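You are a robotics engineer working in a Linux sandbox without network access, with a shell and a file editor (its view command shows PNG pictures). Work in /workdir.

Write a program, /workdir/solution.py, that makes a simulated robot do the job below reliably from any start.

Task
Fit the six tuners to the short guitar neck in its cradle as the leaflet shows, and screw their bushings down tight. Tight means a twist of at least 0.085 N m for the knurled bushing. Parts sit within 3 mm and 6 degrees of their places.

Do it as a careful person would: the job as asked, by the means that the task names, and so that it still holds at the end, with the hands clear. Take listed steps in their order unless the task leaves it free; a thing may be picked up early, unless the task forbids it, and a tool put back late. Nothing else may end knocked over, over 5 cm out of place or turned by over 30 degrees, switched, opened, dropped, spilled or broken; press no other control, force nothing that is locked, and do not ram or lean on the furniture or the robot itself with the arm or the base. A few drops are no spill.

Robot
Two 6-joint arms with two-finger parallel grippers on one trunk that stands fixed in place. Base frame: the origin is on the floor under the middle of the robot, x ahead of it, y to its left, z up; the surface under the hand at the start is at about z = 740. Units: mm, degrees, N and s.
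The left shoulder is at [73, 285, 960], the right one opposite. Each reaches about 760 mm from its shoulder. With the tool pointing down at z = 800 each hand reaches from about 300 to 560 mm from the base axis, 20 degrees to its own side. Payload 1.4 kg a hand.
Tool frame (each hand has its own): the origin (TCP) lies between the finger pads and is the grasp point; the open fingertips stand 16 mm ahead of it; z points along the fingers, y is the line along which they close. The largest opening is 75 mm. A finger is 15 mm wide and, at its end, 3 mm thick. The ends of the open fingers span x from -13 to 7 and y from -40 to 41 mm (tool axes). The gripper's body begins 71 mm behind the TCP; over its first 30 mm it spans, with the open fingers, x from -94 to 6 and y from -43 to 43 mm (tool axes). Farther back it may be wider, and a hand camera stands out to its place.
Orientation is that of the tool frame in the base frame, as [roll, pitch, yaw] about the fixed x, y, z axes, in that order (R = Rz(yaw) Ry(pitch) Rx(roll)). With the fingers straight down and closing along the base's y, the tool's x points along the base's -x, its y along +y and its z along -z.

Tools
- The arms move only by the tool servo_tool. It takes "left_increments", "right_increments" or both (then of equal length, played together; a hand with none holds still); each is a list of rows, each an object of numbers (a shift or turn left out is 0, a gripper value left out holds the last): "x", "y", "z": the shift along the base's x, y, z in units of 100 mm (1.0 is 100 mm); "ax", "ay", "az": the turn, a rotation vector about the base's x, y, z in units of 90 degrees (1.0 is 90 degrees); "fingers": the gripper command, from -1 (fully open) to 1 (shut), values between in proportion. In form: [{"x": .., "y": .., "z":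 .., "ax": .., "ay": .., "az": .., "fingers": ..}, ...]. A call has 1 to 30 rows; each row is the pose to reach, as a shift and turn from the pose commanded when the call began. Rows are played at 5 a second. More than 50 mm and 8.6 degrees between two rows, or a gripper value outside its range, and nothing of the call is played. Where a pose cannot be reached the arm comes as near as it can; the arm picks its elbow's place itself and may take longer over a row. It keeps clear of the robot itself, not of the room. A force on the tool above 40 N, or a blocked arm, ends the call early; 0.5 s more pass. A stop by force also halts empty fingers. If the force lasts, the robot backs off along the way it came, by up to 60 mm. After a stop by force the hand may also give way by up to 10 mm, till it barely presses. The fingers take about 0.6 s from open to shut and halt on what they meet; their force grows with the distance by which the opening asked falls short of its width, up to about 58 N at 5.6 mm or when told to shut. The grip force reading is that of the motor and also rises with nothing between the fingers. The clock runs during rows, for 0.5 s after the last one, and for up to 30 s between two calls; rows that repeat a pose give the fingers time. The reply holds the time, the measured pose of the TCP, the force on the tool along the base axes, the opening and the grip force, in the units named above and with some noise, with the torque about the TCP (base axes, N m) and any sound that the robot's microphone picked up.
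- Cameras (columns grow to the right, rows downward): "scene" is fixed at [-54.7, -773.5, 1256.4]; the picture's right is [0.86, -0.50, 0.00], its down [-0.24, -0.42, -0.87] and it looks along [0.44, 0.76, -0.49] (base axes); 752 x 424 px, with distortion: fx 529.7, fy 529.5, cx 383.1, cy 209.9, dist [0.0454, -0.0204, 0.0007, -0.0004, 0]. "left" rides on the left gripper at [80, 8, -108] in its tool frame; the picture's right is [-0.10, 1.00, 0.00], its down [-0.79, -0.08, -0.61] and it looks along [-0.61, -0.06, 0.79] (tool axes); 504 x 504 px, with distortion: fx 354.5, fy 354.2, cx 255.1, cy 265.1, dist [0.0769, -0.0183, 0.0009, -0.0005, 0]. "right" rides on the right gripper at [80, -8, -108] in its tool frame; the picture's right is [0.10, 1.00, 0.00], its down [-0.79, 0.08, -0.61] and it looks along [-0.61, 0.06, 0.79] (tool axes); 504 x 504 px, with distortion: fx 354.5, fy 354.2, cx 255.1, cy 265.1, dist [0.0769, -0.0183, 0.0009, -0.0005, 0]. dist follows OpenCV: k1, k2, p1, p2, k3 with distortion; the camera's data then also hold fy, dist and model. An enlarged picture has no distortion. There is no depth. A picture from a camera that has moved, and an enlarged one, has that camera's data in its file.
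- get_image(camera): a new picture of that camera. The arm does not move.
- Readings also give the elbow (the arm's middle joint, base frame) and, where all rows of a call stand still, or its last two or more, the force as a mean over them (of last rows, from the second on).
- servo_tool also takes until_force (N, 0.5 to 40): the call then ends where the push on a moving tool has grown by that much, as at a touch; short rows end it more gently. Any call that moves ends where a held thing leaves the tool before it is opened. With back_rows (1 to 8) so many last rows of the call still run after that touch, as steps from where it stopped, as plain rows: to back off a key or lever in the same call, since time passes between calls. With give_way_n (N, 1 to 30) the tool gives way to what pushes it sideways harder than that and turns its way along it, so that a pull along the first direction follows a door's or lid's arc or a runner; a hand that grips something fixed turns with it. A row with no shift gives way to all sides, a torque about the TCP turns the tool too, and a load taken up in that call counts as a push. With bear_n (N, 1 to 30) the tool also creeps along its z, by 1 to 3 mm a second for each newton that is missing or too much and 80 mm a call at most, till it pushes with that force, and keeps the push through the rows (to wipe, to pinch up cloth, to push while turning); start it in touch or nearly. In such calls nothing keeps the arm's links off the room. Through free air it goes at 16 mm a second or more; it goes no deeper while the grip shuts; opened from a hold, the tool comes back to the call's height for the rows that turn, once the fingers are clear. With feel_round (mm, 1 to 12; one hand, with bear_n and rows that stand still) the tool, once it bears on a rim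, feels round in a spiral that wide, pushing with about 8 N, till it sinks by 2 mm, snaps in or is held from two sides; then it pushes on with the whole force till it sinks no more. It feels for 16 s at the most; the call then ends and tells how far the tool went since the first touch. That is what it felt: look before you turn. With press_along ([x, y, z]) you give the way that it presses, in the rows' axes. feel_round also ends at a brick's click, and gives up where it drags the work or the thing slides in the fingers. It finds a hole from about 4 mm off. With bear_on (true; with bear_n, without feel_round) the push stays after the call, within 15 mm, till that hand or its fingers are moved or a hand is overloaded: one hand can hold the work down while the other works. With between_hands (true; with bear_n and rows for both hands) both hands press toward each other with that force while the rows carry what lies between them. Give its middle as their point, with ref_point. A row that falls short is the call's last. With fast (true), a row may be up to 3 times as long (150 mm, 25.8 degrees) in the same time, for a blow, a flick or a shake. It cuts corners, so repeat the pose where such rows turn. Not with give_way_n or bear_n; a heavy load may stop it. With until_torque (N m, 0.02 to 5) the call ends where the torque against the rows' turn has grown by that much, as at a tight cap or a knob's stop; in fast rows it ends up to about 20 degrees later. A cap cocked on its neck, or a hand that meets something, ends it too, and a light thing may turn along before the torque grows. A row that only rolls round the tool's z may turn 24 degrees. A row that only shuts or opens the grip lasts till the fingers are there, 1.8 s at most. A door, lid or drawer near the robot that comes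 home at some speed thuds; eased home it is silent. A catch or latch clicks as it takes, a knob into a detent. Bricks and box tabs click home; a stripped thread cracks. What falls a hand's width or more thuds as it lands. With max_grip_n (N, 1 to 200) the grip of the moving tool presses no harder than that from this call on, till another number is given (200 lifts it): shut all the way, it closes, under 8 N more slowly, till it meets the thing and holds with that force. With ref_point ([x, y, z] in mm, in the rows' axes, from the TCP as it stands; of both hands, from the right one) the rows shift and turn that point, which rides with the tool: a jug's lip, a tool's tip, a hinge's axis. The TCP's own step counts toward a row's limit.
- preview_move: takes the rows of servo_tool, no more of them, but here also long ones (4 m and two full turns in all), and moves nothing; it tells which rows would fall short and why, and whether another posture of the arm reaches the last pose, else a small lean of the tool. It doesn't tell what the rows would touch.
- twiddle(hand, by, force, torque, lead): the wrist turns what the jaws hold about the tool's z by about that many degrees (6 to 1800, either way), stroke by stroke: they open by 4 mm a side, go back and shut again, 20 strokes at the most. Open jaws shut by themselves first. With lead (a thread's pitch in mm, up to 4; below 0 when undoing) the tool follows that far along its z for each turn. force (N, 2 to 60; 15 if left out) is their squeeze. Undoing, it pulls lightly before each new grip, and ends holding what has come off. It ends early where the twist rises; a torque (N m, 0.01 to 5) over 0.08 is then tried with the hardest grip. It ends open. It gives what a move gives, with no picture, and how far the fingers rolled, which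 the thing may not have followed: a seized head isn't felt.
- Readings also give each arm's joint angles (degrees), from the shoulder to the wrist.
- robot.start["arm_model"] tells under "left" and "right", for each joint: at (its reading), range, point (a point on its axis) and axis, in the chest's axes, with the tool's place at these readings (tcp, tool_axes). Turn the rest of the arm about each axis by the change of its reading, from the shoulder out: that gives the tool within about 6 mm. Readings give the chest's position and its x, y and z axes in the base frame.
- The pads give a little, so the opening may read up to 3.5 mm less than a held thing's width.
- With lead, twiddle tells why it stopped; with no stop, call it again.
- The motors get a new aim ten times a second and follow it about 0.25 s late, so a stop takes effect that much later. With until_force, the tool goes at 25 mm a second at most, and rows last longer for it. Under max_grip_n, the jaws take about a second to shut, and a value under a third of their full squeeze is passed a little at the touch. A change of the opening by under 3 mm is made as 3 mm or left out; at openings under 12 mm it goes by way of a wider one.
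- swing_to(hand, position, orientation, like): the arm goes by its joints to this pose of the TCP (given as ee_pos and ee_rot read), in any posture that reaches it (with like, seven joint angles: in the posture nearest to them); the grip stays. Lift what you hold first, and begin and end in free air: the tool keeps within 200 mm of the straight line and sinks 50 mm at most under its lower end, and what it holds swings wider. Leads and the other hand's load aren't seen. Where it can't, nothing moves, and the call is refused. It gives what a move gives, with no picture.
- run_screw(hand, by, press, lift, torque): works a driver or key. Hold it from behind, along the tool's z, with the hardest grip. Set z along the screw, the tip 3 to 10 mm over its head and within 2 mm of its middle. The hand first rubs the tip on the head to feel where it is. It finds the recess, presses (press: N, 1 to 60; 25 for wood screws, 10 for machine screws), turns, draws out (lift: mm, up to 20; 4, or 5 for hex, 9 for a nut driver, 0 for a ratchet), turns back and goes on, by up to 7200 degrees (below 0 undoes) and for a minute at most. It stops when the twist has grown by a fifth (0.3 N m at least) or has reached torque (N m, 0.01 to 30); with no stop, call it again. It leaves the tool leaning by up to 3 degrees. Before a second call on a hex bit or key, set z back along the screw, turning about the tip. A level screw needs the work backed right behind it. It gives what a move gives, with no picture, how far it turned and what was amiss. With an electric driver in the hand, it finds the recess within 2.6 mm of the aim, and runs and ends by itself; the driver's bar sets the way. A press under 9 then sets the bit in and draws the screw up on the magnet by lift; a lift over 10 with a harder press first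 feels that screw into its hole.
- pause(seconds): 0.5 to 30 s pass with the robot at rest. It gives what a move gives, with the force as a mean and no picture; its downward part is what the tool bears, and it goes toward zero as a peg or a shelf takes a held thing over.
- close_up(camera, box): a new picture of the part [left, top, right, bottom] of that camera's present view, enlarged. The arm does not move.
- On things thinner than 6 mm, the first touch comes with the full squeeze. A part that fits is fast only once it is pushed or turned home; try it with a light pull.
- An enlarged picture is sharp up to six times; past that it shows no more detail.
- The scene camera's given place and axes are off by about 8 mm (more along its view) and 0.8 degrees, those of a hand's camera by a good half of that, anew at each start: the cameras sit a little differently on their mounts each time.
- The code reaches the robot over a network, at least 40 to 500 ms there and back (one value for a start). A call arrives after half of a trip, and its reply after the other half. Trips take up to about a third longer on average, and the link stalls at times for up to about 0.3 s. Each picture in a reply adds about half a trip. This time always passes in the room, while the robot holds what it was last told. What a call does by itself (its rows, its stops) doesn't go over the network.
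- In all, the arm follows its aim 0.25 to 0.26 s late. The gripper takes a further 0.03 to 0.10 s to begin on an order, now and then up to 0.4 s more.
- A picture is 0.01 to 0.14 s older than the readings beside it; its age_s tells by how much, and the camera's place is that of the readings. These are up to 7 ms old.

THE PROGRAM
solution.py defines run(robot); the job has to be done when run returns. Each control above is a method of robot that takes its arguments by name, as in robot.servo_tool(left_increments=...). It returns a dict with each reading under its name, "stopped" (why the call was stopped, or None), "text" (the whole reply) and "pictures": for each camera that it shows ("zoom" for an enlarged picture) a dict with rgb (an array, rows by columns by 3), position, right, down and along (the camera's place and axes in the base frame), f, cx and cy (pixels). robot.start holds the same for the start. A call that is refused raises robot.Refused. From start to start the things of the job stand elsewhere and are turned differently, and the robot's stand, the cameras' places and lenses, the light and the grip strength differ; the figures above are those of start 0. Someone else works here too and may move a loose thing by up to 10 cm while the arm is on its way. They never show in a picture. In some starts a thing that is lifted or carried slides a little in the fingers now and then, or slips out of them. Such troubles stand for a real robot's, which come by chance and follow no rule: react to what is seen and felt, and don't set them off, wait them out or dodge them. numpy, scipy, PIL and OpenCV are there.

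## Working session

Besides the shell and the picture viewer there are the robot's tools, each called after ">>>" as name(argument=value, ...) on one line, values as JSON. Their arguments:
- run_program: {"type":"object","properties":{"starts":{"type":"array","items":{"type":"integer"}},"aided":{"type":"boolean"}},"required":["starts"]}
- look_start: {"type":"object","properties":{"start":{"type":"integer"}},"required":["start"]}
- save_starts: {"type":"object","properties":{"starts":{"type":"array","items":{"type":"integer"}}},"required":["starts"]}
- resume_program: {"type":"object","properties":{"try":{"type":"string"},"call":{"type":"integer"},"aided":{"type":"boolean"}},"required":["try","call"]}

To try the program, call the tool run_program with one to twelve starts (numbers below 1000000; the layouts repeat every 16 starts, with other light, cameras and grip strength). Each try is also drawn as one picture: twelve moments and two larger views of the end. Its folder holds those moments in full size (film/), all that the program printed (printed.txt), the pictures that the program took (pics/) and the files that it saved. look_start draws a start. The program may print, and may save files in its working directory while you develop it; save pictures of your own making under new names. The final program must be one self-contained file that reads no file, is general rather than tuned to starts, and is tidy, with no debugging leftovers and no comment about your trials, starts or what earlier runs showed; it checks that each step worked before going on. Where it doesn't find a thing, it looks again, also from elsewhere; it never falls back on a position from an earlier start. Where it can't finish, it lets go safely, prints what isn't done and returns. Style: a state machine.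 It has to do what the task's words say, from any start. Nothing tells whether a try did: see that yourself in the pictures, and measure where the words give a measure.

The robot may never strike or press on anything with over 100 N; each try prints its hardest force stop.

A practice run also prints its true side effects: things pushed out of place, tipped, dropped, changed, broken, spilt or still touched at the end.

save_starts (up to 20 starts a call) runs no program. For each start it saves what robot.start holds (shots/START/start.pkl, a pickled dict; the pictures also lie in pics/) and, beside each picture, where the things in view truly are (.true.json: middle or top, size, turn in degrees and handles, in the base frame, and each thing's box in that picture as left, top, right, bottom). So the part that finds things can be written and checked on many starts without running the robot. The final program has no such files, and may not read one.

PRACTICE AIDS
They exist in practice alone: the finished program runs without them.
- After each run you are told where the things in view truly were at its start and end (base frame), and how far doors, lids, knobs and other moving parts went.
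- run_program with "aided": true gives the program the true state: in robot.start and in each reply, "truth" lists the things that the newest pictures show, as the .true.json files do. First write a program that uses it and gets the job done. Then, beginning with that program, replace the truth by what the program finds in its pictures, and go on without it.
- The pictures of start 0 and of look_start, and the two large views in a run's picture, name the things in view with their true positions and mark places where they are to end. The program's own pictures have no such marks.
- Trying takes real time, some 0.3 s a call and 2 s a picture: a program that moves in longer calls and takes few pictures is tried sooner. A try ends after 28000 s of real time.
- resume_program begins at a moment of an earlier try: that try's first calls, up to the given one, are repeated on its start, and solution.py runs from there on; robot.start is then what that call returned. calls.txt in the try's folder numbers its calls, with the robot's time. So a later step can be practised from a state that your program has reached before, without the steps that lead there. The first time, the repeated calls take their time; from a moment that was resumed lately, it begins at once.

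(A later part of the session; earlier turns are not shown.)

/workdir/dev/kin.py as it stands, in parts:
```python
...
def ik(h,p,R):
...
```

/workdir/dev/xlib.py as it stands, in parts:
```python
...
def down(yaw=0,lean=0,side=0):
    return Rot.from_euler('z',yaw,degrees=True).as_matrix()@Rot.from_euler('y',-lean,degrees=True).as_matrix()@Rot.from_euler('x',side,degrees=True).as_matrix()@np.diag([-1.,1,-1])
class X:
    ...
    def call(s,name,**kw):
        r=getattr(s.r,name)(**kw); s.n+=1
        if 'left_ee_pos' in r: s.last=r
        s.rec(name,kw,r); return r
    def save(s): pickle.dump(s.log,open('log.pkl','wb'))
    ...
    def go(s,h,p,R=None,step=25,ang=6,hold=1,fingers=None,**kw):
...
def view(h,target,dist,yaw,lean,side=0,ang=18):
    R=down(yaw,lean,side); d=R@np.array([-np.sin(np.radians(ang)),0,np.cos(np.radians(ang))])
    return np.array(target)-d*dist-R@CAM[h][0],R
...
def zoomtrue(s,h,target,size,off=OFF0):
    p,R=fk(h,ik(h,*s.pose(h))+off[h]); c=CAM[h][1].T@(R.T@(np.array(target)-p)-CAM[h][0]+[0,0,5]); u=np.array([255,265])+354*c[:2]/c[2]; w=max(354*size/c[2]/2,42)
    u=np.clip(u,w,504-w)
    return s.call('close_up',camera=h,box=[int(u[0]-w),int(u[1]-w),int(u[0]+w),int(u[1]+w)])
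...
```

```bash
cd /workdir; ls; ls dev runs; cat dev/kin.py; cat dev/xlib.py
```

```text
dev
pics
runs
shots
solution.py
start0
tmp
dev:
__pycache__
data.py
e1.py
e2.py
e3.py
e4.py
e5.py
e6.py
edge.py
kin.py
mont.py
plot.py
rect.py
rect2.py
sfm1.py
sfm2.py
sfm3.py
xlib.py

runs:
002_start1
003_start2
004_start2
005_start0
006_start0
007_start0
008_start0
import numpy as np
from scipy.spatial.transform import Rotation as Rot
def rx(a): c,s=np.cos(np.radians(a)),np.sin(np.radians(a)); return np.array([[1,0,0],[0,c,-s],[0,s,c]])
def ry(a): c,s=np.cos(np.radians(a)),np.sin(np.radians(a)); return np.array([[c,0,s],[0,1,0],[-s,0,c]])
def rz(a): c,s=np.cos(np.radians(a)),np.sin(np.radians(a)); return np.array([[c,-s,0],[s,c,0],[0,0,1]])
DOWN=np.diag([-1.,1,-1])
BASE={'left':np.array([60,300,960.]),'right':np.array([60,-300,960.])}
LO=np.array([-148,-88,2,-88,-88,-118.]); HI=np.array([148,118,175,88,88,118.])
def from_reading(h,q):
    s=1 if h=='right' else -1
    return np.array([s*q[0],q[1],q[3],q[4],s*(q[5]-90),s*q[6]])
def frames(h,q):
    """joint origins, axes, tcp, R"""
    R=rz(q[0]); P=[BASE[h]]; A=[np.array([0,0,1.])]
    p=BASE[h]+R@[20,0,0]; P.append(p); A.append(R[:,1]); R=R@ry(q[1])
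    p=p+R@[0,0,264]; P.append(p); A.append(R[:,1]); R=R@ry(q[2]-90)
    p=p+R@[245,0,60]; P.append(p); A.append(R[:,1]); R=R@ry(q[3]-90)
    p=p+R@[0,0,-74]; P.append(p); A.append(-R[:,0]); R=R@rx(-q[4])
    P.append(p); A.append(-R[:,2]); R=R@rz(-q[5])@DOWN
    return np.array(P),np.array(A),p+R@[44,0,166.3],R
def fk(h,q): return frames(h,q)[2:]
def ik(h,p,R):
    W=np.asarray(p)-R@[44,0,166.3]-BASE[h]
    q1=np.degrees(np.arctan2(W[1],W[0]))
    M=rz(-q1)@R@DOWN   # = ry(t) rx(-q5) rz(-q6)
    t=np.degrees(np.arctan2(M[0,2],M[2,2])); q5=np.degrees(np.arcsin(M[1,2])); q6=-np.degrees(np.arctan2(M[1,0],M[1,1]))
    u=np.hypot(W[0],W[1])-20+74*np.sin(np.radians(t)); v=W[2]+74*np.cos(np.radians(t))
    L=np.hypot(245,60); c=(u*u+v*v-264**2-L*L)/(2*264*L)
    if abs(c)>1: return None
    b=np.arccos(c); q2=np.degrees(np.arctan2(u,v)-np.arctan2(L*np.sin(b),264+L*np.cos(b)))
    q3=np.degrees(b+np.arctan2(60,245))
    return np.array([q1,q2,q3,t+180-q2-q3,q5,q6])
import numpy as np, cv2, pickle, time
from scipy.spatial.transform import Rotation as Rot
def rpy(a): return Rot.from_euler('xyz',a,degrees=True).as_matrix()
def down(yaw=0,lean=0,side=0):
    return Rot.from_euler('z',yaw,degrees=True).as_matrix()@Rot.from_euler('y',-lean,degrees=True).as_matrix()@Rot.from_euler('x',side,degrees=True).as_matrix()@np.diag([-1.,1,-1])
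class X:
    def __init__(s,robot):
        s.r=robot; s.last=robot.start; s.log=[]; s.n=0
        s.cmd={h:(np.array(s.last[h+'_ee_pos'],float),rpy(s.last[h+'_ee_rot'])) for h in('left','right')}
        s.rec('start',{},robot.start)
    def rec(s,name,kw,r):
        d={k:v for k,v in r.items() if k!='pictures'}
        d['pics']={c:{a:b for a,b in p.items() if a!='rgb'} for c,p in r['pictures'].items()}
        s.log.append(dict(n=s.n,name=name,kw=kw,r=d,cmd={h:(c[0].copy(),c[1].copy()) for h,c in s.cmd.items()},t=time.time()))
    def call(s,name,**kw):
        r=getattr(s.r,name)(**kw); s.n+=1
        if 'left_ee_pos' in r: s.last=r
        s.rec(name,kw,r); return r
    def save(s): pickle.dump(s.log,open('log.pkl','wb'))
    def pose(s,h): return np.array(s.last[h+'_ee_pos'],float),rpy(s.last[h+'_ee_rot'])
    def go(s,h,p,R=None,step=25,ang=6,hold=1,fingers=None,**kw):
        p0,R0=s.cmd[h]; p=np.array(p,float); R=R0 if R is None else R
        rv=Rot.from_matrix(R@R0.T).as_rotvec(degrees=True)
        n=int(max(1,np.ceil(np.linalg.norm(p-p0)/step),np.ceil(np.linalg.norm(rv)/ang)))
        if n+hold>30:
            s.go(h,(p+p0)/2,Rot.from_rotvec(rv/2,degrees=True).as_matrix()@R0,step,ang,0,fingers,**kw)
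            return s.go(h,p,R,step,ang,hold,fingers,**kw)
        rows=[]
        for i in list(range(1,n+1))+[n]*hold:
            d=(p-p0)*i/n/100; a=rv*i/n/90
            row=dict(x=d[0],y=d[1],z=d[2],ax=a[0],ay=a[1],az=a[2]); row={k:float(v) for k,v in row.items()}
            if fingers is not None: row['fingers']=fingers
            rows.append(row)
        s.cmd[h]=(p,R)
        r=s.call('servo_tool',**{h+'_increments':rows},**kw)
        first=r['text'].split('clock')[0].strip()
        if r['stopped'] or first: print(s.n,'stopped',r['stopped'],'|',first)
        return r
    def err(s,h):
        p,R=s.pose(h); pc,Rc=s.cmd[h]
        return p-pc, Rot.from_matrix(R@Rc.T).as_rotvec(degrees=True)
    def show(s,h,tag=''):
        e,a=s.err(h)
        print(s.n,tag,'t',s.last['clock'],'p',s.last[h+'_ee_pos'],'err',e.round(1),a.round(1),'F',s.last[h+'_wrist_force'],'q',s.last[h+'_joint angles'])
from kin import *
def feasible(h,p,R,m=2):
    q=ik(h,p,R)
    return q is not None and np.all(q>LO+m) and np.all(q<HI-m) and q[2]>24
def goq(s,h,q,hold=1,fingers=None,step=30,ang=7,**kw):
    p0,R0=s.cmd[h]; q0=ik(h,p0,R0); q=np.array(q,float)
    n=1
    while True:
        ps=[fk(h,q0+(q-q0)*i/n) for i in range(n+1)]
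        if all(np.linalg.norm(a[0]-b[0])<step and Rot.from_matrix(a[1]@b[1].T).magnitude()<np.radians(ang) for a,b in zip(ps,ps[1:])): break
        n+=1
    if n+hold>30:
        goq(s,h,(q+q0)/2,0,fingers,step,ang,**kw); return goq(s,h,q,hold,fingers,step,ang,**kw)
    rows=[]
    for p,R in ps[1:]+[ps[-1]]*hold:
        d=(p-p0)/100; a=Rot.from_matrix(R@R0.T).as_rotvec(degrees=True)/90
        row={k:float(v) for k,v in zip(('x','y','z','ax','ay','az'),[*d,*a])}
        if fingers is not None: row['fingers']=fingers
        rows.append(row)
    s.cmd[h]=ps[-1]
    r=s.call('servo_tool',**{h+'_increments':rows},**kw)
    first=r['text'].split('clock')[0].strip()
    if r['stopped'] or first: print(s.n,'stopped',r['stopped'],'|',first)
    if r['stopped']: s.cmd[h]=s.pose(h)
    return r
X.goq=goq
CAM={'left':(np.array([80,8,-108.]),np.array([[-0.10,1,0],[-0.79,-0.08,-0.61],[-0.61,-0.06,0.79]]).T),'right':(np.array([80,-8,-108.]),np.array([[0.10,1,0],[-0.79,0.08,-0.61],[-0.61,0.06,0.79]]).T)}
def view(h,target,dist,yaw,lean,side=0,ang=18):
    R=down(yaw,lean,side); d=R@np.array([-np.sin(np.radians(ang)),0,np.cos(np.radians(ang))])
    return np.array(target)-d*dist-R@CAM[h][0],R
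def zoom(s,h,target,size):
    p,R=s.pose(h); c=CAM[h][1].T@(R.T@(np.array(target)-p)-CAM[h][0]); u=255+354*c[:2]/c[2]; w=354*size/c[2]/2
    u=np.clip(u,w,504-w)
    return s.call('close_up',camera=h,box=[int(u[0]-w),int(u[1]-w),int(u[0]+w),int(u[1]+w)])
X.zoom=zoom
OFF0={'right':np.array([0.85,1,1.1,1.9,-0.83,1.05]),'left':np.array([1.74,1.76,-0.45,6.83,1.12,2.21])}
def gotrue(s,h,p,R,off=OFF0,**kw):
    q=ik(h,p,R)
    if q is None or np.any(q-off[h]<LO+1) or np.any(q-off[h]>HI-1): print('infeasible',p,q); return False
    s.goq(h,q-off[h],**kw); return True
def zoomtrue(s,h,target,size,off=OFF0):
    p,R=fk(h,ik(h,*s.pose(h))+off[h]); c=CAM[h][1].T@(R.T@(np.array(target)-p)-CAM[h][0]+[0,0,5]); u=np.array([255,265])+354*c[:2]/c[2]; w=max(354*size/c[2]/2,42)
    u=np.clip(u,w,504-w)
    return s.call('close_up',camera=h,box=[int(u[0]-w),int(u[1]-w),int(u[0]+w),int(u[1]+w)])
X.gotrue=gotrue; X.zoomtrue=zoomtrue
```

```bash
cd /workdir; cat dev/edge.py; cat dev/data.py; cat dev/e5.py; cat dev/mont.py; cat solution.py
```

```text
from data import *
from scipy.optimize import least_squares
def seg(a,b,step=3,end=1.0):
    a=np.array(a,float);b=np.array(b,float);L=np.linalg.norm(b-a); n=max(1,int(round((L-2*end)/step))); t=(end+(np.arange(n)+.5)*(L-2*end)/n)/L
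    return a+t[:,None]*(b-a),np.tile((b-a)/L,(n,1))
def hidden(X,eye,boxes):
    d=eye-X; d=np.where(np.abs(d)<1e-9,1e-9,d); lo=(boxes[None,:,0]+0.03-X[:,None])/d[:,None]; hi=(boxes[None,:,1]-0.03-X[:,None])/d[:,None]
    a=np.minimum(lo,hi).max(2); b=np.maximum(lo,hi).min(2)
    return ((a<b)&(b>0)&(a<1)).any(1)
G0=dict(hw=42,hl=63,pw=10,pitch=42,xi=14.5,xo=38.5,dep=6,lip=3,H=20)
def block(g,step=3):
    """edges: points, tangents, outward normal (bright side is -n), kind"""
    hw,hl,pw,pt,xi,xo,dep,lip,H=[g[k] for k in G0]; E=[]
    ys=[-hl,-pt-pw,-pt+pw,-pw,pw,pt-pw,pt+pw,hl]
    def add(a,b,n,kind,L):
        t=(np.arange(max(1,int(L/step)))+.5)/max(1,int(L/step)); a=np.array(a,float);b=np.array(b,float); t=(t*(L-2)+1)/L
        E.append(np.c_[a+t[:,None]*(b-a),np.tile(np.r_[(b-a)/np.linalg.norm(b-a),n,kind],(len(t),1))])
    B=[[[-xi,-hl,-H],[xi,hl,0]],[[-hw,-hl,-H],[hw,hl,-dep]]]
    for s in(-1,1):
        add([-hw,s*hl,0],[hw,s*hl,0],[0,s,0],0,84); add([-hw,s*hl,-H],[hw,s*hl,-H],[0,s,0],3,84); add([s*hw,-hl,-H],[s*hw,hl,-H],[s,0,0],3,126)
        for i in range(7):
            a,b=ys[i],ys[i+1]; L=[11,20,22,20,22,20,11][i]
            if i%2==0:
                add([s*hw,a,0],[s*hw,b,0],[s,0,0],0,L); B.append([[min(s*xi,s*hw)-.1*(s>0),a,-H],[max(s*xi,s*hw)+.1*(s<0),b,0]])
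            else:
                add([s*xi,a,0],[s*xi,b,0],[s,0,0],1,L); add([s*xi,a,0],[s*hw,a,0],[0,1,0],1,27); add([s*xi,b,0],[s*hw,b,0],[0,-1,0],1,27)
                add([s*hw,a,-lip],[s*hw,b,-lip],[s,0,0],0,L); add([s*xo,a,-lip],[s*xo,b,-lip],[-s,0,0],1,L)
                add([s*xi,a,-dep],[s*xi,b,-dep],[s,0,0],2,L); add([s*xi,a,-dep],[s*xo,a,-dep],[0,1,0],2,24); add([s*xi,b,-dep],[s*xo,b,-dep],[0,-1,0],2,24)
                B.append([[min(s*xo,s*hw),a-.1,-H],[max(s*xo,s*hw),b+.1,-lip]])
    return np.vstack(E),np.array(B)
def prep(d):
    if 'im' not in d:
        im=cv2.imread(d['f'])[...,::-1].astype(np.float32); d['im']=cv2.GaussianBlur(np.sqrt(im),(0,0),0.6)
        m=cv2.imread(f'/workdir/tmp/mask_{d["h"]}.png',0)
        if 'zoom' in d['name']:
            g=np.stack(np.meshgrid(np.arange(504),np.arange(504)),-1); X=np.dstack([(g-d['K'][2:])/d['K'][:2],np.ones((504,504))])
            uv=project(X,np.eye(3),np.zeros(3),np.array([354.5,354.2,255.1,265.1]),[0.0769,-0.0183,0.0009,-0.0005]).astype(np.float32); m=cv2.remap(m,uv[...,0],uv[...,1],0)
        d['mask']=m>0
def search(d,uv,n,reach,w):
    """w: per-sample channel weights (signed edge) ; returns offset, strength"""
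    t=np.arange(-reach-1,reach+1.01,0.5); tg=n[:,::-1]*[1,-1]; prof=0
    for k in(-1.5,0,1.5):
        m=(uv[:,None]+t[None,:,None]*n[:,None]+k*tg[:,None]).astype(np.float32); prof=prof+cv2.remap(d['im'],m[...,0],m[...,1],cv2.INTER_LINEAR,borderMode=cv2.BORDER_REPLICATE)/3
    g=prof[:,2:]-prof[:,:-2]; t=t[1:-1]
    g=np.where(np.abs(w).sum(1)[:,None]>0,np.einsum('ntc,nc->nt',g,w),np.linalg.norm(g,axis=2))
    pk=(g[:,1:-1]>=g[:,:-2])&(g[:,1:-1]>=g[:,2:]); sc=np.where(pk,g[:,1:-1]*np.exp(-.5*(t[1:-1]/reach)**2),-1); i=sc.argmax(1)+1; r=np.arange(len(i))
    a,b,c=g[r,i-1],g[r,i],g[r,i+1]
    return t[i]+0.25*(a-c)/np.minimum(a-2*b+c,-1e-6),np.where(sc.max(1)>0,b,0)
def block_obs(d,pc,Rc,g,reach,outline=False):
    prep(d); E,B=block(g); X,T,N,kind=E[:,:3],E[:,3:6],E[:,6:9],E[:,9]
    pr=lambda X:project(X,Rc,pc,d['K'],d['dist'])
    uv=pr(X); t=pr(X+T*.5)-uv; n=t[:,::-1]*[1,-1]/np.linalg.norm(t,axis=1)[:,None]; n*=np.sign(((pr(X+N*.5)-uv)*n).sum(1))[:,None]
    e=pc-X; facing=(e*N).sum(1)/np.linalg.norm(e,axis=1); px=d['K'][0]/np.linalg.norm(e,axis=1)
    ok=~hidden(X,pc,B)&(uv>4).all(1)&(uv<499).all(1)&(((X-pc)@Rc)[:,2]>20); i=np.clip(uv,0,503).astype(int); ok&=~d['mask'][i[:,1],i[:,0]]
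    w=np.zeros((len(X),3)); lum=np.ones(3)/3**.5; chroma=np.array([1,0,-1])/2**.5
    sil=(kind==0)&(facing<=0)|(kind==3)&(facing>0); w[sil]=chroma if outline else lum
    wall=(kind<=1)&(facing*px*np.where(X[:,2]<-1,2.5,5)>2.5); w[wall]=-lum
    foot=(kind==2)&(facing*px*5>2.5); w[foot]=lum
    drop=(kind==1)&(facing<-0.02); w[drop]=-lum
    ok&=sil if outline else (sil|wall|foot|drop); idx=np.where(ok)[0]
    off,st=search(d,uv[idx],n[idx],reach,w[idx]); k=st>0.15
    return idx[k],uv[idx][k]+off[k,None]*n[idx][k],n[idx][k],st[k],(sil+2*wall+3*foot+4*drop)[idx][k]
def pnp(d,pc,Rc,g,reaches=(25,12,6,3,2,2)):
    X=block(g)[0][:,:3]
    for reach in reaches:
        idx,uv,n,st,kd=block_obs(d,pc,Rc,g,reach,reach>5); w=np.minimum(st,0.8)/0.8
        def pose(x):
            Q=Rot.from_rotvec(x[3:],degrees=True).as_matrix(); return Q@pc+x[:3],Q@Rc
        f=lambda x:np.r_[w*((project(X[idx],*pose(x)[::-1],d['K'],d['dist'])-uv)*n).sum(1),x*[.02,.02,.05,.2,.2,.2]*reach/3]
        s=least_squares(f,np.zeros(6),loss='cauchy',f_scale=reach/6); pc,Rc=pose(s.x)
    return pc,Rc,np.median(np.abs(s.fun[:-6]/w)),len(idx)
import pickle,glob,os,json,cv2,numpy as np
from kin import *
from xlib import rpy
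def load(run):
    """pictures of a run with readings"""
    L=pickle.load(open(run+'/log.pkl','rb'))
    fs=sorted(glob.glob(run+'/pics/*.png'),key=lambda f:int(os.path.basename(f).split('_')[0])); fs=[f for f in fs if not os.path.basename(f).startswith('000')]
    out=[]; last=None; hist={'left':[],'right':[]}
    for e in L:
        if 'left_ee_pos' in e['r']:
            last=e['r']
            for h in hist: hist[h].append(ik(h,last[h+'_ee_pos'],rpy(last[h+'_ee_rot'])))
        if e['name'] in('get_image','close_up'):
            f=fs[len(out)]; h=e['kw']['camera']; c=list(e['r']['pics'].values())[0]
            d=dict(f=f,h=h,c=c,name=os.path.basename(f)[:-4],K=np.array([c['f'],c.get('fy',c['f']),c['cx'],c['cy']]),dist=np.array(c.get('dist',[0]*5),float),Rc=np.array([c['right'],c['down'],c['along']]).T,pc=np.array(c['position']),r=last,kw=e['kw'])
            if h!='scene':
                d['p']=np.array(last[h+'_ee_pos']); d['R']=rpy(last[h+'_ee_rot']); d['q']=hist[h][-1]; d['hist']=np.array(hist[h]); d['qc']=ik(h,*e['cmd'][h])
            out.append(d)
    return out
def project(X,Rc,pc,K,dist):
    c=(X-pc)@Rc; x=c[...,0]/c[...,2]; y=c[...,1]/c[...,2]; r=x*x+y*y; k=1+dist[0]*r+dist[1]*r*r
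    return np.stack([K[0]*(x*k+2*dist[2]*x*y+dist[3]*(r+2*x*x))+K[2],K[1]*(y*k+dist[2]*(r+2*y*y)+2*dist[3]*x*y)+K[3]],-1)
def norm(uv,K,dist):
    return cv2.undistortPointsIter(np.array(uv,float).reshape(-1,1,2),np.array([[K[0],0,K[2]],[0,K[1],K[3]],[0,0,1]]),dist,None,None,(3,30,1e-9)).reshape(-1,2)
from edge import *
np.set_printoptions(precision=2,suppress=True,linewidth=170)
S,g,MT=pickle.load(open('/workdir/tmp/e1.pkl','rb')); D=pickle.load(open('/workdir/tmp/e3.pkl','rb')); h='right'
X=block(g)[0][:,:3]; S=[d for d in S if d['h']==h and d['med']<.26]
for d in S: d['o']=block_obs(d,d['P'],d['RR'],g,2)
U=S+D[:114:2]+D[114:]
def grav(h,q):
    Pj,A,p,R=frames(h,q)
    coms=[(1,(Pj[1]+Pj[2])/2,1.4),(2,(Pj[2]+Pj[3])/2,1.0),(3,(Pj[3]+Pj[4])/2,0.45),(4,Pj[4]+R[:,2]*20,0.4),(5,Pj[4]+R[:,2]*80,0.6)]
    return np.array([sum(np.cross(c-Pj[j],[0,0,-9.81*m])@A[j] for l,c,m in coms if l>=j)/1000 for j in range(6)])
print('mount',np.mean([d['R'].T@(d['pc']-d['p']) for d in D],0),np.std([d['R'].T@(d['pc']-d['p']) for d in D],0), np.std([Rot.from_matrix(MT[h][1].T@d['R'].T@d['Rc']).as_rotvec(degrees=True) for d in D],0))
m0=np.mean([d['R'].T@(d['pc']-d['p']) for d in D],0); mR=Rot.from_matrix([d['R'].T@d['Rc'] for d in D]).mean().as_matrix()
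for d in U:
    Rt=Rot.from_matrix(d['Rc']@mR.T).as_matrix(); d['qp']=ik(h,d['pc']-Rt@m0,Rt)
    d['g']=grav(h,d['q']); Pj,A,p,R=frames(h,d['q']); F=np.array(d['r'][h+'_wrist_force']);T=np.array(d['r'][h+'_wrist_torque'])
    d['tau']=np.cross(A,p-Pj)@F/1000+A@T
    # information of the picture about the camera pose
    o=d['o']; f=lambda x:((project(X[o[0]],Rot.from_rotvec(x[3:],degrees=True).as_matrix()@d['RR'],d['P']+x[:3],d['K'],d['dist'])-o[1])*o[2]).sum(1)
    J=np.array([(f(np.eye(6)[k]*1e-3)-f(np.zeros(6)))/1e-3 for k in range(6)]).T; d['W']=np.linalg.cholesky(J.T@J/len(J)).T
E=np.array([d['qc']-d['qp'] for d in U]); TAU=np.array([d['tau'] for d in U])
print('kp Nm/deg',[(np.polyfit(E[:,j],TAU[:,j],1).round(2),np.corrcoef(E[:,j],TAU[:,j])[0,1].round(2)) for j in range(6)]); print('tau std',TAU.std(0),'lag mean',E.mean(0))
def back(d,w):
    hs=np.vstack([d['hist'],d['qp']]); b=np.zeros(6)
    for a in np.diff(hs,axis=0): b=np.clip(b+a/w,-1,1)
    return b
feats={'none':lambda d:np.zeros(6),'lag':lambda d:d['qc']-d['qp'],'tau':lambda d:d['tau'],'tanh tau':lambda d:np.tanh(d['tau']/TAU.std(0)*1.5),'back.15':lambda d:back(d,.15),'back.07':lambda d:back(d,.07)}
for name,qk in [(n,'qp') for n in feats]+[('lag','q'),('tau','q')]:
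    for d in U: d['b']=feats[name](d)
    def pose(d,y):
        p,R=fk(h,d[qk]+y[:6]+y[6:12]*d['g']+y[18:24]*d['b']); p=p+y[24:27]
        return R@Rot.from_rotvec(y[15:18],degrees=True).as_matrix()@mR,p+R@(m0+y[12:15])-[317,-107,770]
    sig=np.array([3]*6+[1]*6+[4]*3+[.5]*3+[1]*6+[20]*3)
    def res(d,y):
        R,p=pose(d,y); return d['W']@np.r_[p-d['P'],Rot.from_matrix(R@d['RR'].T).as_rotvec(degrees=True)]
    s=least_squares(lambda y:np.r_[np.concatenate([res(d,y*sig) for d in U]),y*.2],np.zeros(27),loss='soft_l1',f_scale=.3); y=s.x*sig
    E=np.array([(lambda R,p:R@(d['RR'].T@(-d['P']))+p)(*pose(d,y)) for d in U])
    print(name,qk,'cost',round(s.cost,1),'rms mm',np.sqrt((E**2).mean(0)),y[18:24])
    if name=='tau' and qk=='qp': print(y[:24].reshape(-1,6),y[24:]); np.save('/workdir/tmp/y_right.npy',y)
import sys,cv2,numpy as np,os
def mont(ims,cols,out='/workdir/tmp/a.png',scale=1.0,labels=None):
    ims=[cv2.imread(i) if isinstance(i,str) else i for i in ims]
    H=max(i.shape[0] for i in ims); W=max(i.shape[1] for i in ims)
    o=[]
    for k,i in enumerate(ims):
        if i.ndim==2: i=cv2.cvtColor(i,cv2.COLOR_GRAY2BGR)
        c=np.zeros((H,W,3),np.uint8); c[:i.shape[0],:i.shape[1]]=i
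        if scale!=1: c=cv2.resize(c,None,fx=scale,fy=scale,interpolation=cv2.INTER_AREA if scale<1 else cv2.INTER_CUBIC)
        if labels: cv2.putText(c,str(labels[k]),(3,14),0,0.45,(0,0,255),1,cv2.LINE_AA)
        o.append(c)
    while len(o)%cols: o.append(np.zeros_like(o[0]))
    cv2.imwrite(out,np.vstack([np.hstack(o[i:i+cols]) for i in range(0,len(o),cols)]))
if __name__=='__main__':
    fs=sys.argv[3:]; mont(fs,int(sys.argv[1]),scale=float(sys.argv[2]),labels=[os.path.basename(f)[:-4] for f in fs])
import sys,os,time
sys.path.insert(0,'/workdir/dev')
from xlib import *
np.set_printoptions(precision=2,suppress=True,linewidth=170)
def run(robot):
    x=X(robot); h='right'
    x.go('left',[300,330,1000],down(0))
    p=np.array([340,-100,830.]); x.go(h,p,down(20))
    def rep(tag,E):
        E=np.array(E); print(tag,'mean',E.mean(0),'std',E.std(0),'step',np.diff(E,axis=0).std(0)); 
    def e(): return np.r_[x.err(h)[0],ik(h,*x.pose(h))-ik(h,*x.cmd[h])]
    E=[]
    for i in range(14): x.go(h,p,hold=0); E.append(e())
    rep('zero',E); print(np.array(E)[:,:3].T)
    E=[]
    for i in range(14): x.go(h,p+[0,0,-0.1*(i+1)],hold=0); E.append(e())
    rep('0.1',E); print(np.array(E)[:,:3].T)
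    E=[]
    for i in range(14): x.go(h,p+[0,0,-2-1*i],hold=0); E.append(e())
    rep('1mm',E); print(np.array(E)[:,:3].T)
    for step,hold,kw in ((12,0,{}),(12,4,{}),(1,0,{}),(1,4,{}),(2,0,dict(until_force=10))):
        E=[]
        for i in range(9):
            x.go(h,p,hold=0); x.go(h,p-[0,0,10],step=step,hold=hold,**kw); E.append(e())
        rep(f'10 down {step} {hold} {kw}',E); print(np.array(E)[:,:3].T)
    x.save()
```

```bash
cd /workdir; ls runs/006_start0/pics/*.png | head -80; python3 dev/mont.py 4 0.75 $(ls runs/006_start0/pics/*.png | sed -n 4,23p)
```

```text
runs/006_start0/pics/000_left.png
runs/006_start0/pics/000_right.png
runs/006_start0/pics/000_scene.png
runs/006_start0/pics/005_zoom.png
runs/006_start0/pics/010_zoom.png
runs/006_start0/pics/015_zoom.png
runs/006_start0/pics/020_zoom.png
runs/006_start0/pics/025_zoom.png
runs/006_start0/pics/030_zoom.png
runs/006_start0/pics/035_right.png
runs/006_start0/pics/036_zoom.png
runs/006_start0/pics/040_right.png
runs/006_start0/pics/041_zoom.png
runs/006_start0/pics/046_right.png
runs/006_start0/pics/047_zoom.png
runs/006_start0/pics/052_right.png
runs/006_start0/pics/053_zoom.png
runs/006_start0/pics/057_right.png
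runs/006_start0/pics/058_zoom.png
runs/006_start0/pics/062_right.png
runs/006_start0/pics/063_zoom.png
runs/006_start0/pics/068_right.png
runs/006_start0/pics/069_zoom.png
runs/006_start0/pics/074_left.png
runs/006_start0/pics/075_zoom.png
runs/006_start0/pics/079_left.png
runs/006_start0/pics/080_zoom.png
runs/006_start0/pics/084_left.png
runs/006_start0/pics/085_zoom.png
runs/006_start0/pics/089_left.png
runs/006_start0/pics/090_zoom.png
runs/006_start0/pics/095_left.png
runs/006_start0/pics/096_zoom.png
runs/006_start0/pics/100_left.png
runs/006_start0/pics/101_zoom.png
```

View /workdir/tmp/a.png

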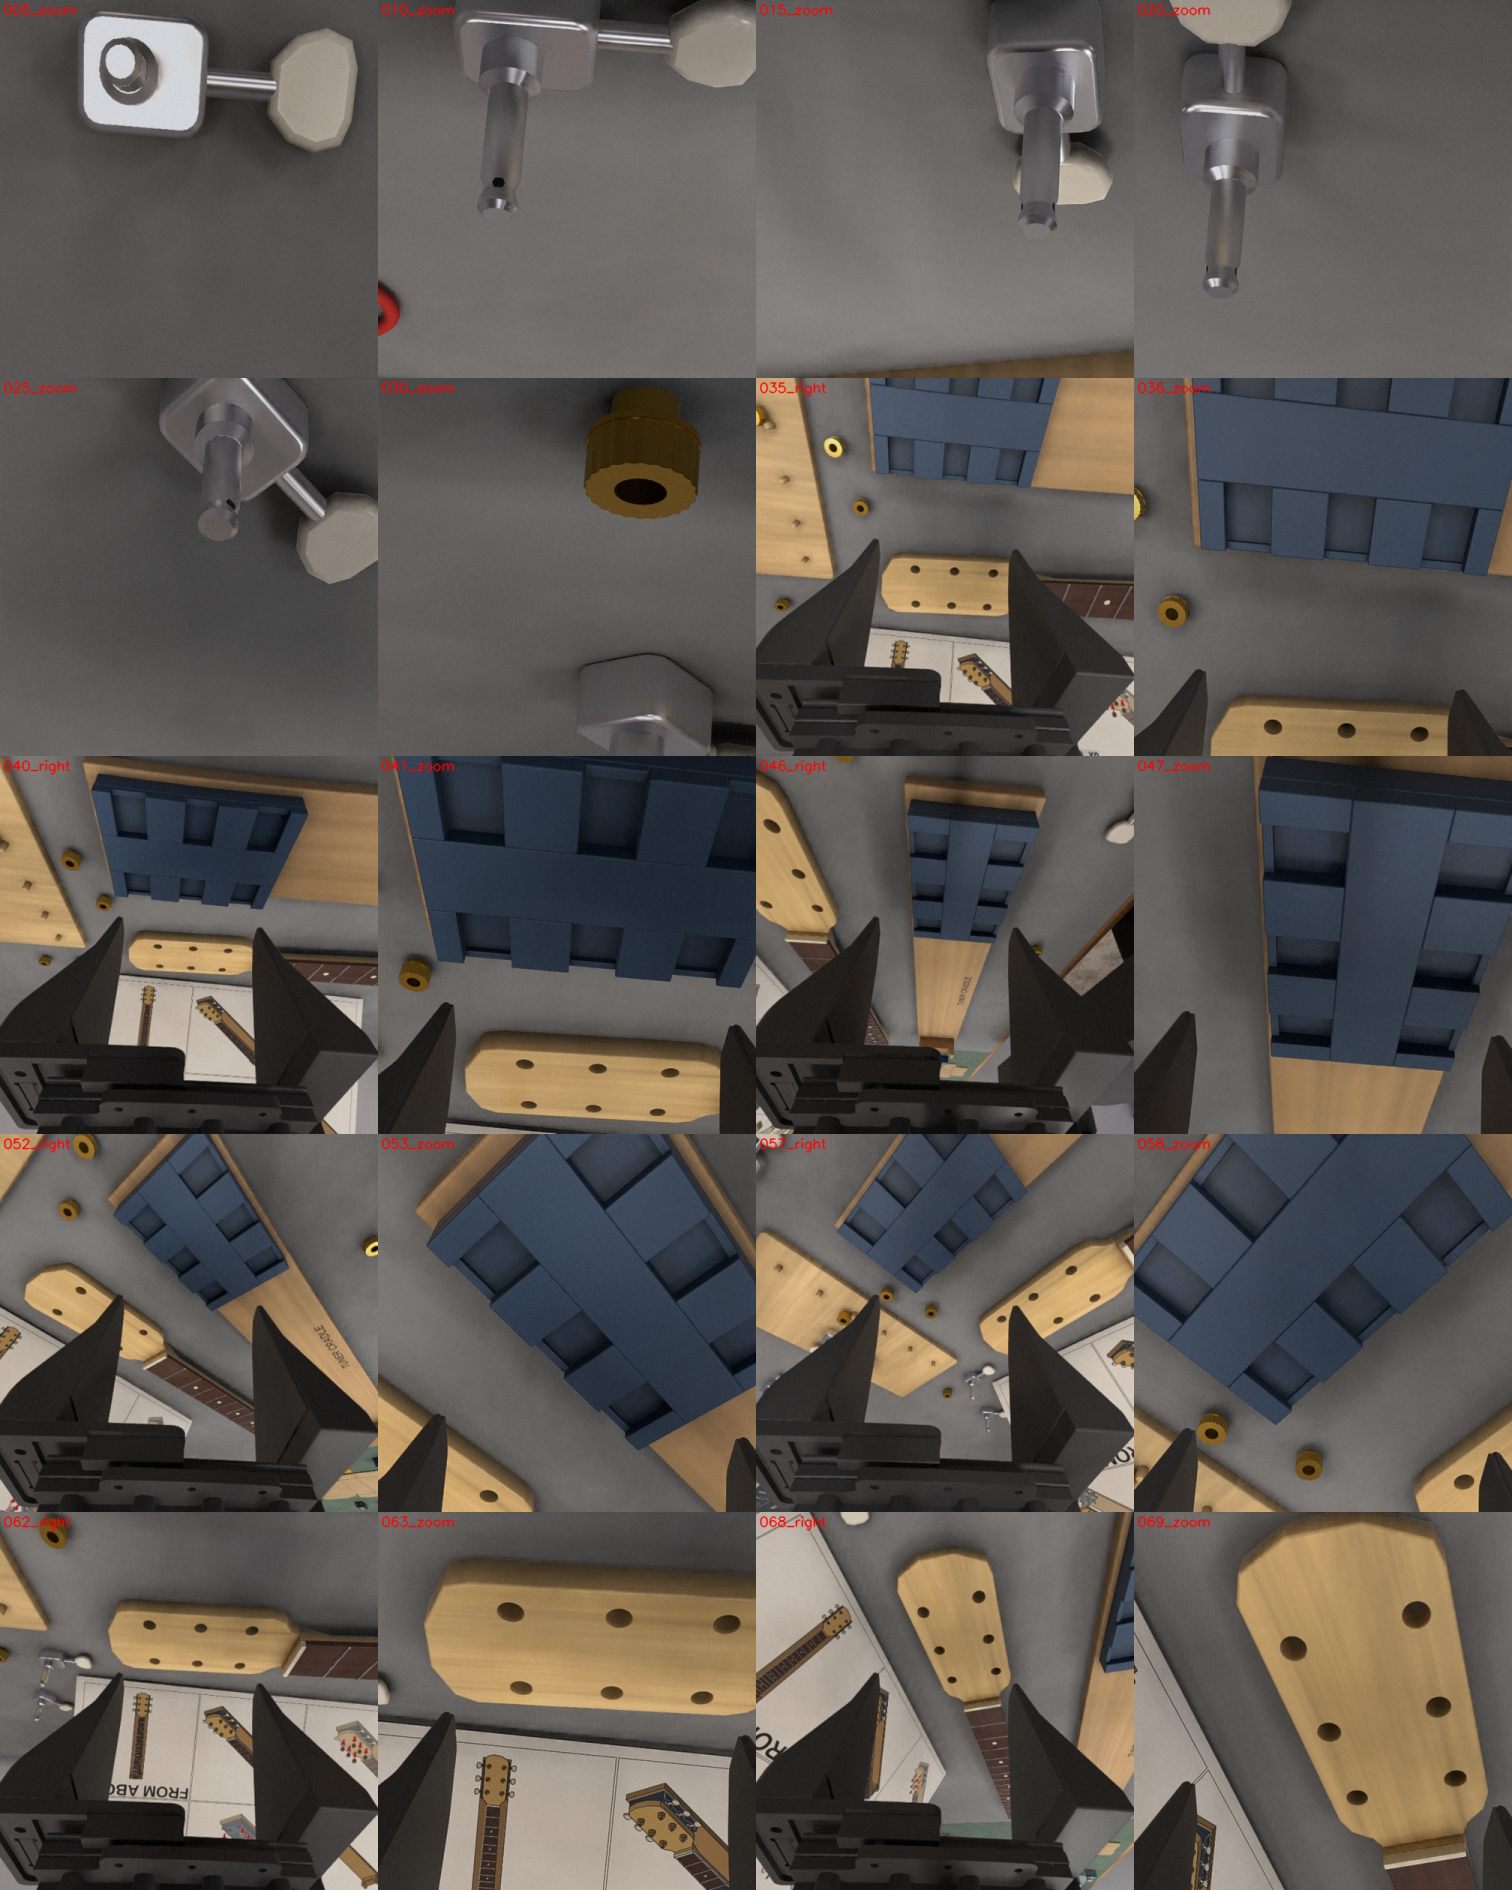

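View /workdir/start0/pics/000_scene.png

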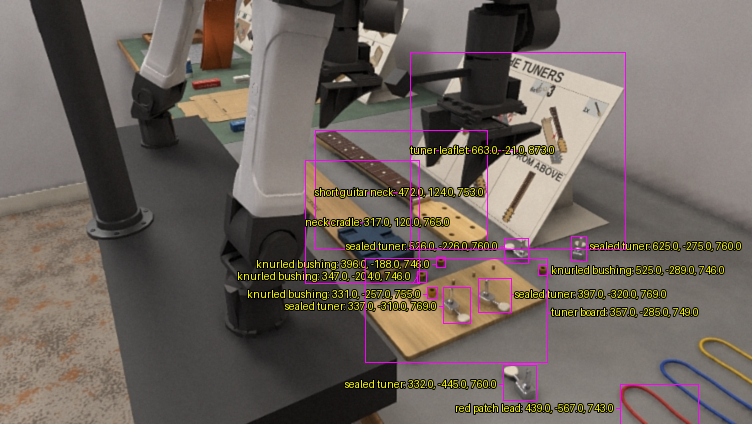

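```bash
cd /workdir; cat > solution.py <<'EOF'
import sys,os,time
sys.path.insert(0,'/workdir/dev')
from xlib import *
np.set_printoptions(precision=2,suppress=True,linewidth=170)
def run(robot):
    x=X(robot)
    x.go('left',[330,250,960],down(0))
    x.go('right',[330,-420,900],down(0))
    for h in('right','left'):
        for f in(-1,-.5,0,.5,.8,1):
            r=x.go(h,x.cmd[h][0],fingers=f,hold=5); print(h,f,r[h+'_gripper_width'],r[h+'_grip_force'])
            x.call('get_image',camera=h)
            if f>0: x.call('close_up',camera=h,box=[190,170,330,310])
    x.go('right',[380,-100,900],down(0),fingers=-.2)
    p,R=view('left',[380,-100,915],230,-90,35,ang=38); print(p,ik('left',p,R))
    x.go('left',p,R,fingers=-1,hold=3)
    for yaw in(0,45,90,-45,-90):
        x.go('right',[380,-100,900],down(yaw),hold=3)
        x.call('get_image',camera='left'); x.zoomtrue('left',[380,-100,915],110)
    x.go('right',[380,-100,900],down(-90),hold=5,fingers=1)
    x.zoomtrue('left',[380,-100,915],110)
    x.save()
EOF
python3 -c "
import sys; sys.path.insert(0,'dev')
from xlib import *
p,R=view('left',[380,-100,915],230,-90,35,ang=38); print(p,ik('left',p,R))
for y in (0,45,90,-45,-90): print(ik('right',[380,-100,900],down(y)))
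"
```

```text
[372.          -7.5283248  939.66318621] [-38.50104009  22.11572408  89.76212744  44.56979079  26.67179191
  45.84047051]
[28.78661831 33.62769956 79.14723605 67.22506439  0.         28.78661831]
[ 33.35408752  34.82230346  77.24131002  67.93638652   0.
 -11.64591248]
[ 37.32552048  30.64334741  83.81781182  65.53884077   0.
 -52.67447952]
[25.68783191 27.78533926 88.165294   64.04936674  0.         70.68783191]
[ 25.98923358  20.57588798  98.55542932  60.8686827    0.
 115.98923358]
```

```bash
cd /workdir; sed -i 's/230,-90,35,ang=38/300,-90,42,ang=38/' solution.py; python3 -c "
import sys; sys.path.insert(0,'dev')
from xlib import *
p,R=view('left',[380,-100,915],300,-90,42,ang=38); print(p,ik('left',p,R))
"
```

```text
[372.          63.72463438 940.36526066] [-26.81386501  12.20561868 104.40092454  41.28811829  36.66844339
  55.77893961]
```

>>> run_program(starts=[0], aided=true)

```text
start 0: the program ran to its end; ended at 63 s after 51 calls; force stops 0; side effects: none; picture: runs/009_start0/film.png
truly, at the start (base frame, mm): short guitar neck middle [472.0, 124.0, 753.0], turned -88.0 degrees; sealed tuner middle [332.0, -445.0, 760.0], turned -9.0 degrees; sealed tuner middle [625.0, -275.0, 760.0], turned -54.0 degrees; sealed tuner middle [337.0, -310.0, 769.0], turned 180.0 degrees; sealed tuner middle [397.0, -320.0, 769.0], turned -163.0 degrees; sealed tuner middle [207.0, -170.0, 760.0], turned -8.0 degrees; sealed tuner middle [526.0, -226.0, 760.0], turned -2.0 degrees; knurled bushing middle [215.0, -1.0, 746.0], turned -2.0 degrees; knurled bushing middle [347.0, -204.0, 746.0], turned 155.0 degrees; knurled bushing middle [331.0, -257.0, 755.0], turned -41.0 degrees; knurled bushing middle [396.0, -188.0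, 746.0], turned -160.0 degrees; knurled bushing middle [525.0, -289.0, 746.0], turned -42.0 degrees; tuner board middle [357.0, -285.0, 749.0], turned -90.0 degrees; neck cradle middle [317.0, 120.0, 765.0], turned -90.0 degrees; red patch lead middle [439.0, -567.0, 743.0]; tuner leaflet middle [663.0, -21.0, 873.0], turned -93.0 degrees
truly, at the end (base frame, mm): short guitar neck middle [472.0, 124.0, 753.0], turned -88.0 degrees; sealed tuner middle [332.0, -445.0, 760.0], turned -9.0 degrees; sealed tuner middle [625.0, -275.0, 760.0], turned -54.0 degrees; sealed tuner middle [337.0, -310.0, 769.0], turned 180.0 degrees; sealed tuner middle [397.0, -320.0, 769.0], turned -163.0 degrees; sealed tuner middle [207.0, -170.0, 760.0], turned -8.0 degrees; sealed tuner middle [526.0, -226.0, 760.0], turned -2.0 degrees; knurled bushing middle [215.0, -1.0, 746.0], turned -2.0 degrees; knurled bushing middle [178.0, -236.0, 746.0], turned 95.0 degrees; knurled bushing middle [347.0, -204.0, 746.0], turned 155.0 degrees; knurled bushing middle [331.0, -257.0, 755.0], turned -41.0 degrees; knurled bushing middle [396.0, -188.0, 746.0], turned -160.0 degrees; knurled bushing middle [525.0, -289.0, 746.0], turned -42.0 degrees; neck cradle middle [317.0, 120.0, 765.0], turned -90.0 degrees; tuner board middle [357.0, -285.0, 749.0], turned -90.0 degrees; tuner leaflet middle [663.0, -21.0, 873.0], turned -93.0 degrees
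right -1 75.0 0.1
right -0.5 55.9 0.0
right 0 38.0 0.0
right 0.5 19.1 0.0
right 0.8 8.1 0.1
right 1 0.0 44.7
left -1 75.0 0.0
left -0.5 55.9 0.0
left 0 38.0 0.0
left 0.5 19.1 0.1
left 0.8 8.1 0.0
left 1 0.0 44.3
[372.    63.72 940.37] [-26.81  12.21 104.4   41.29  36.67  55.78]
```

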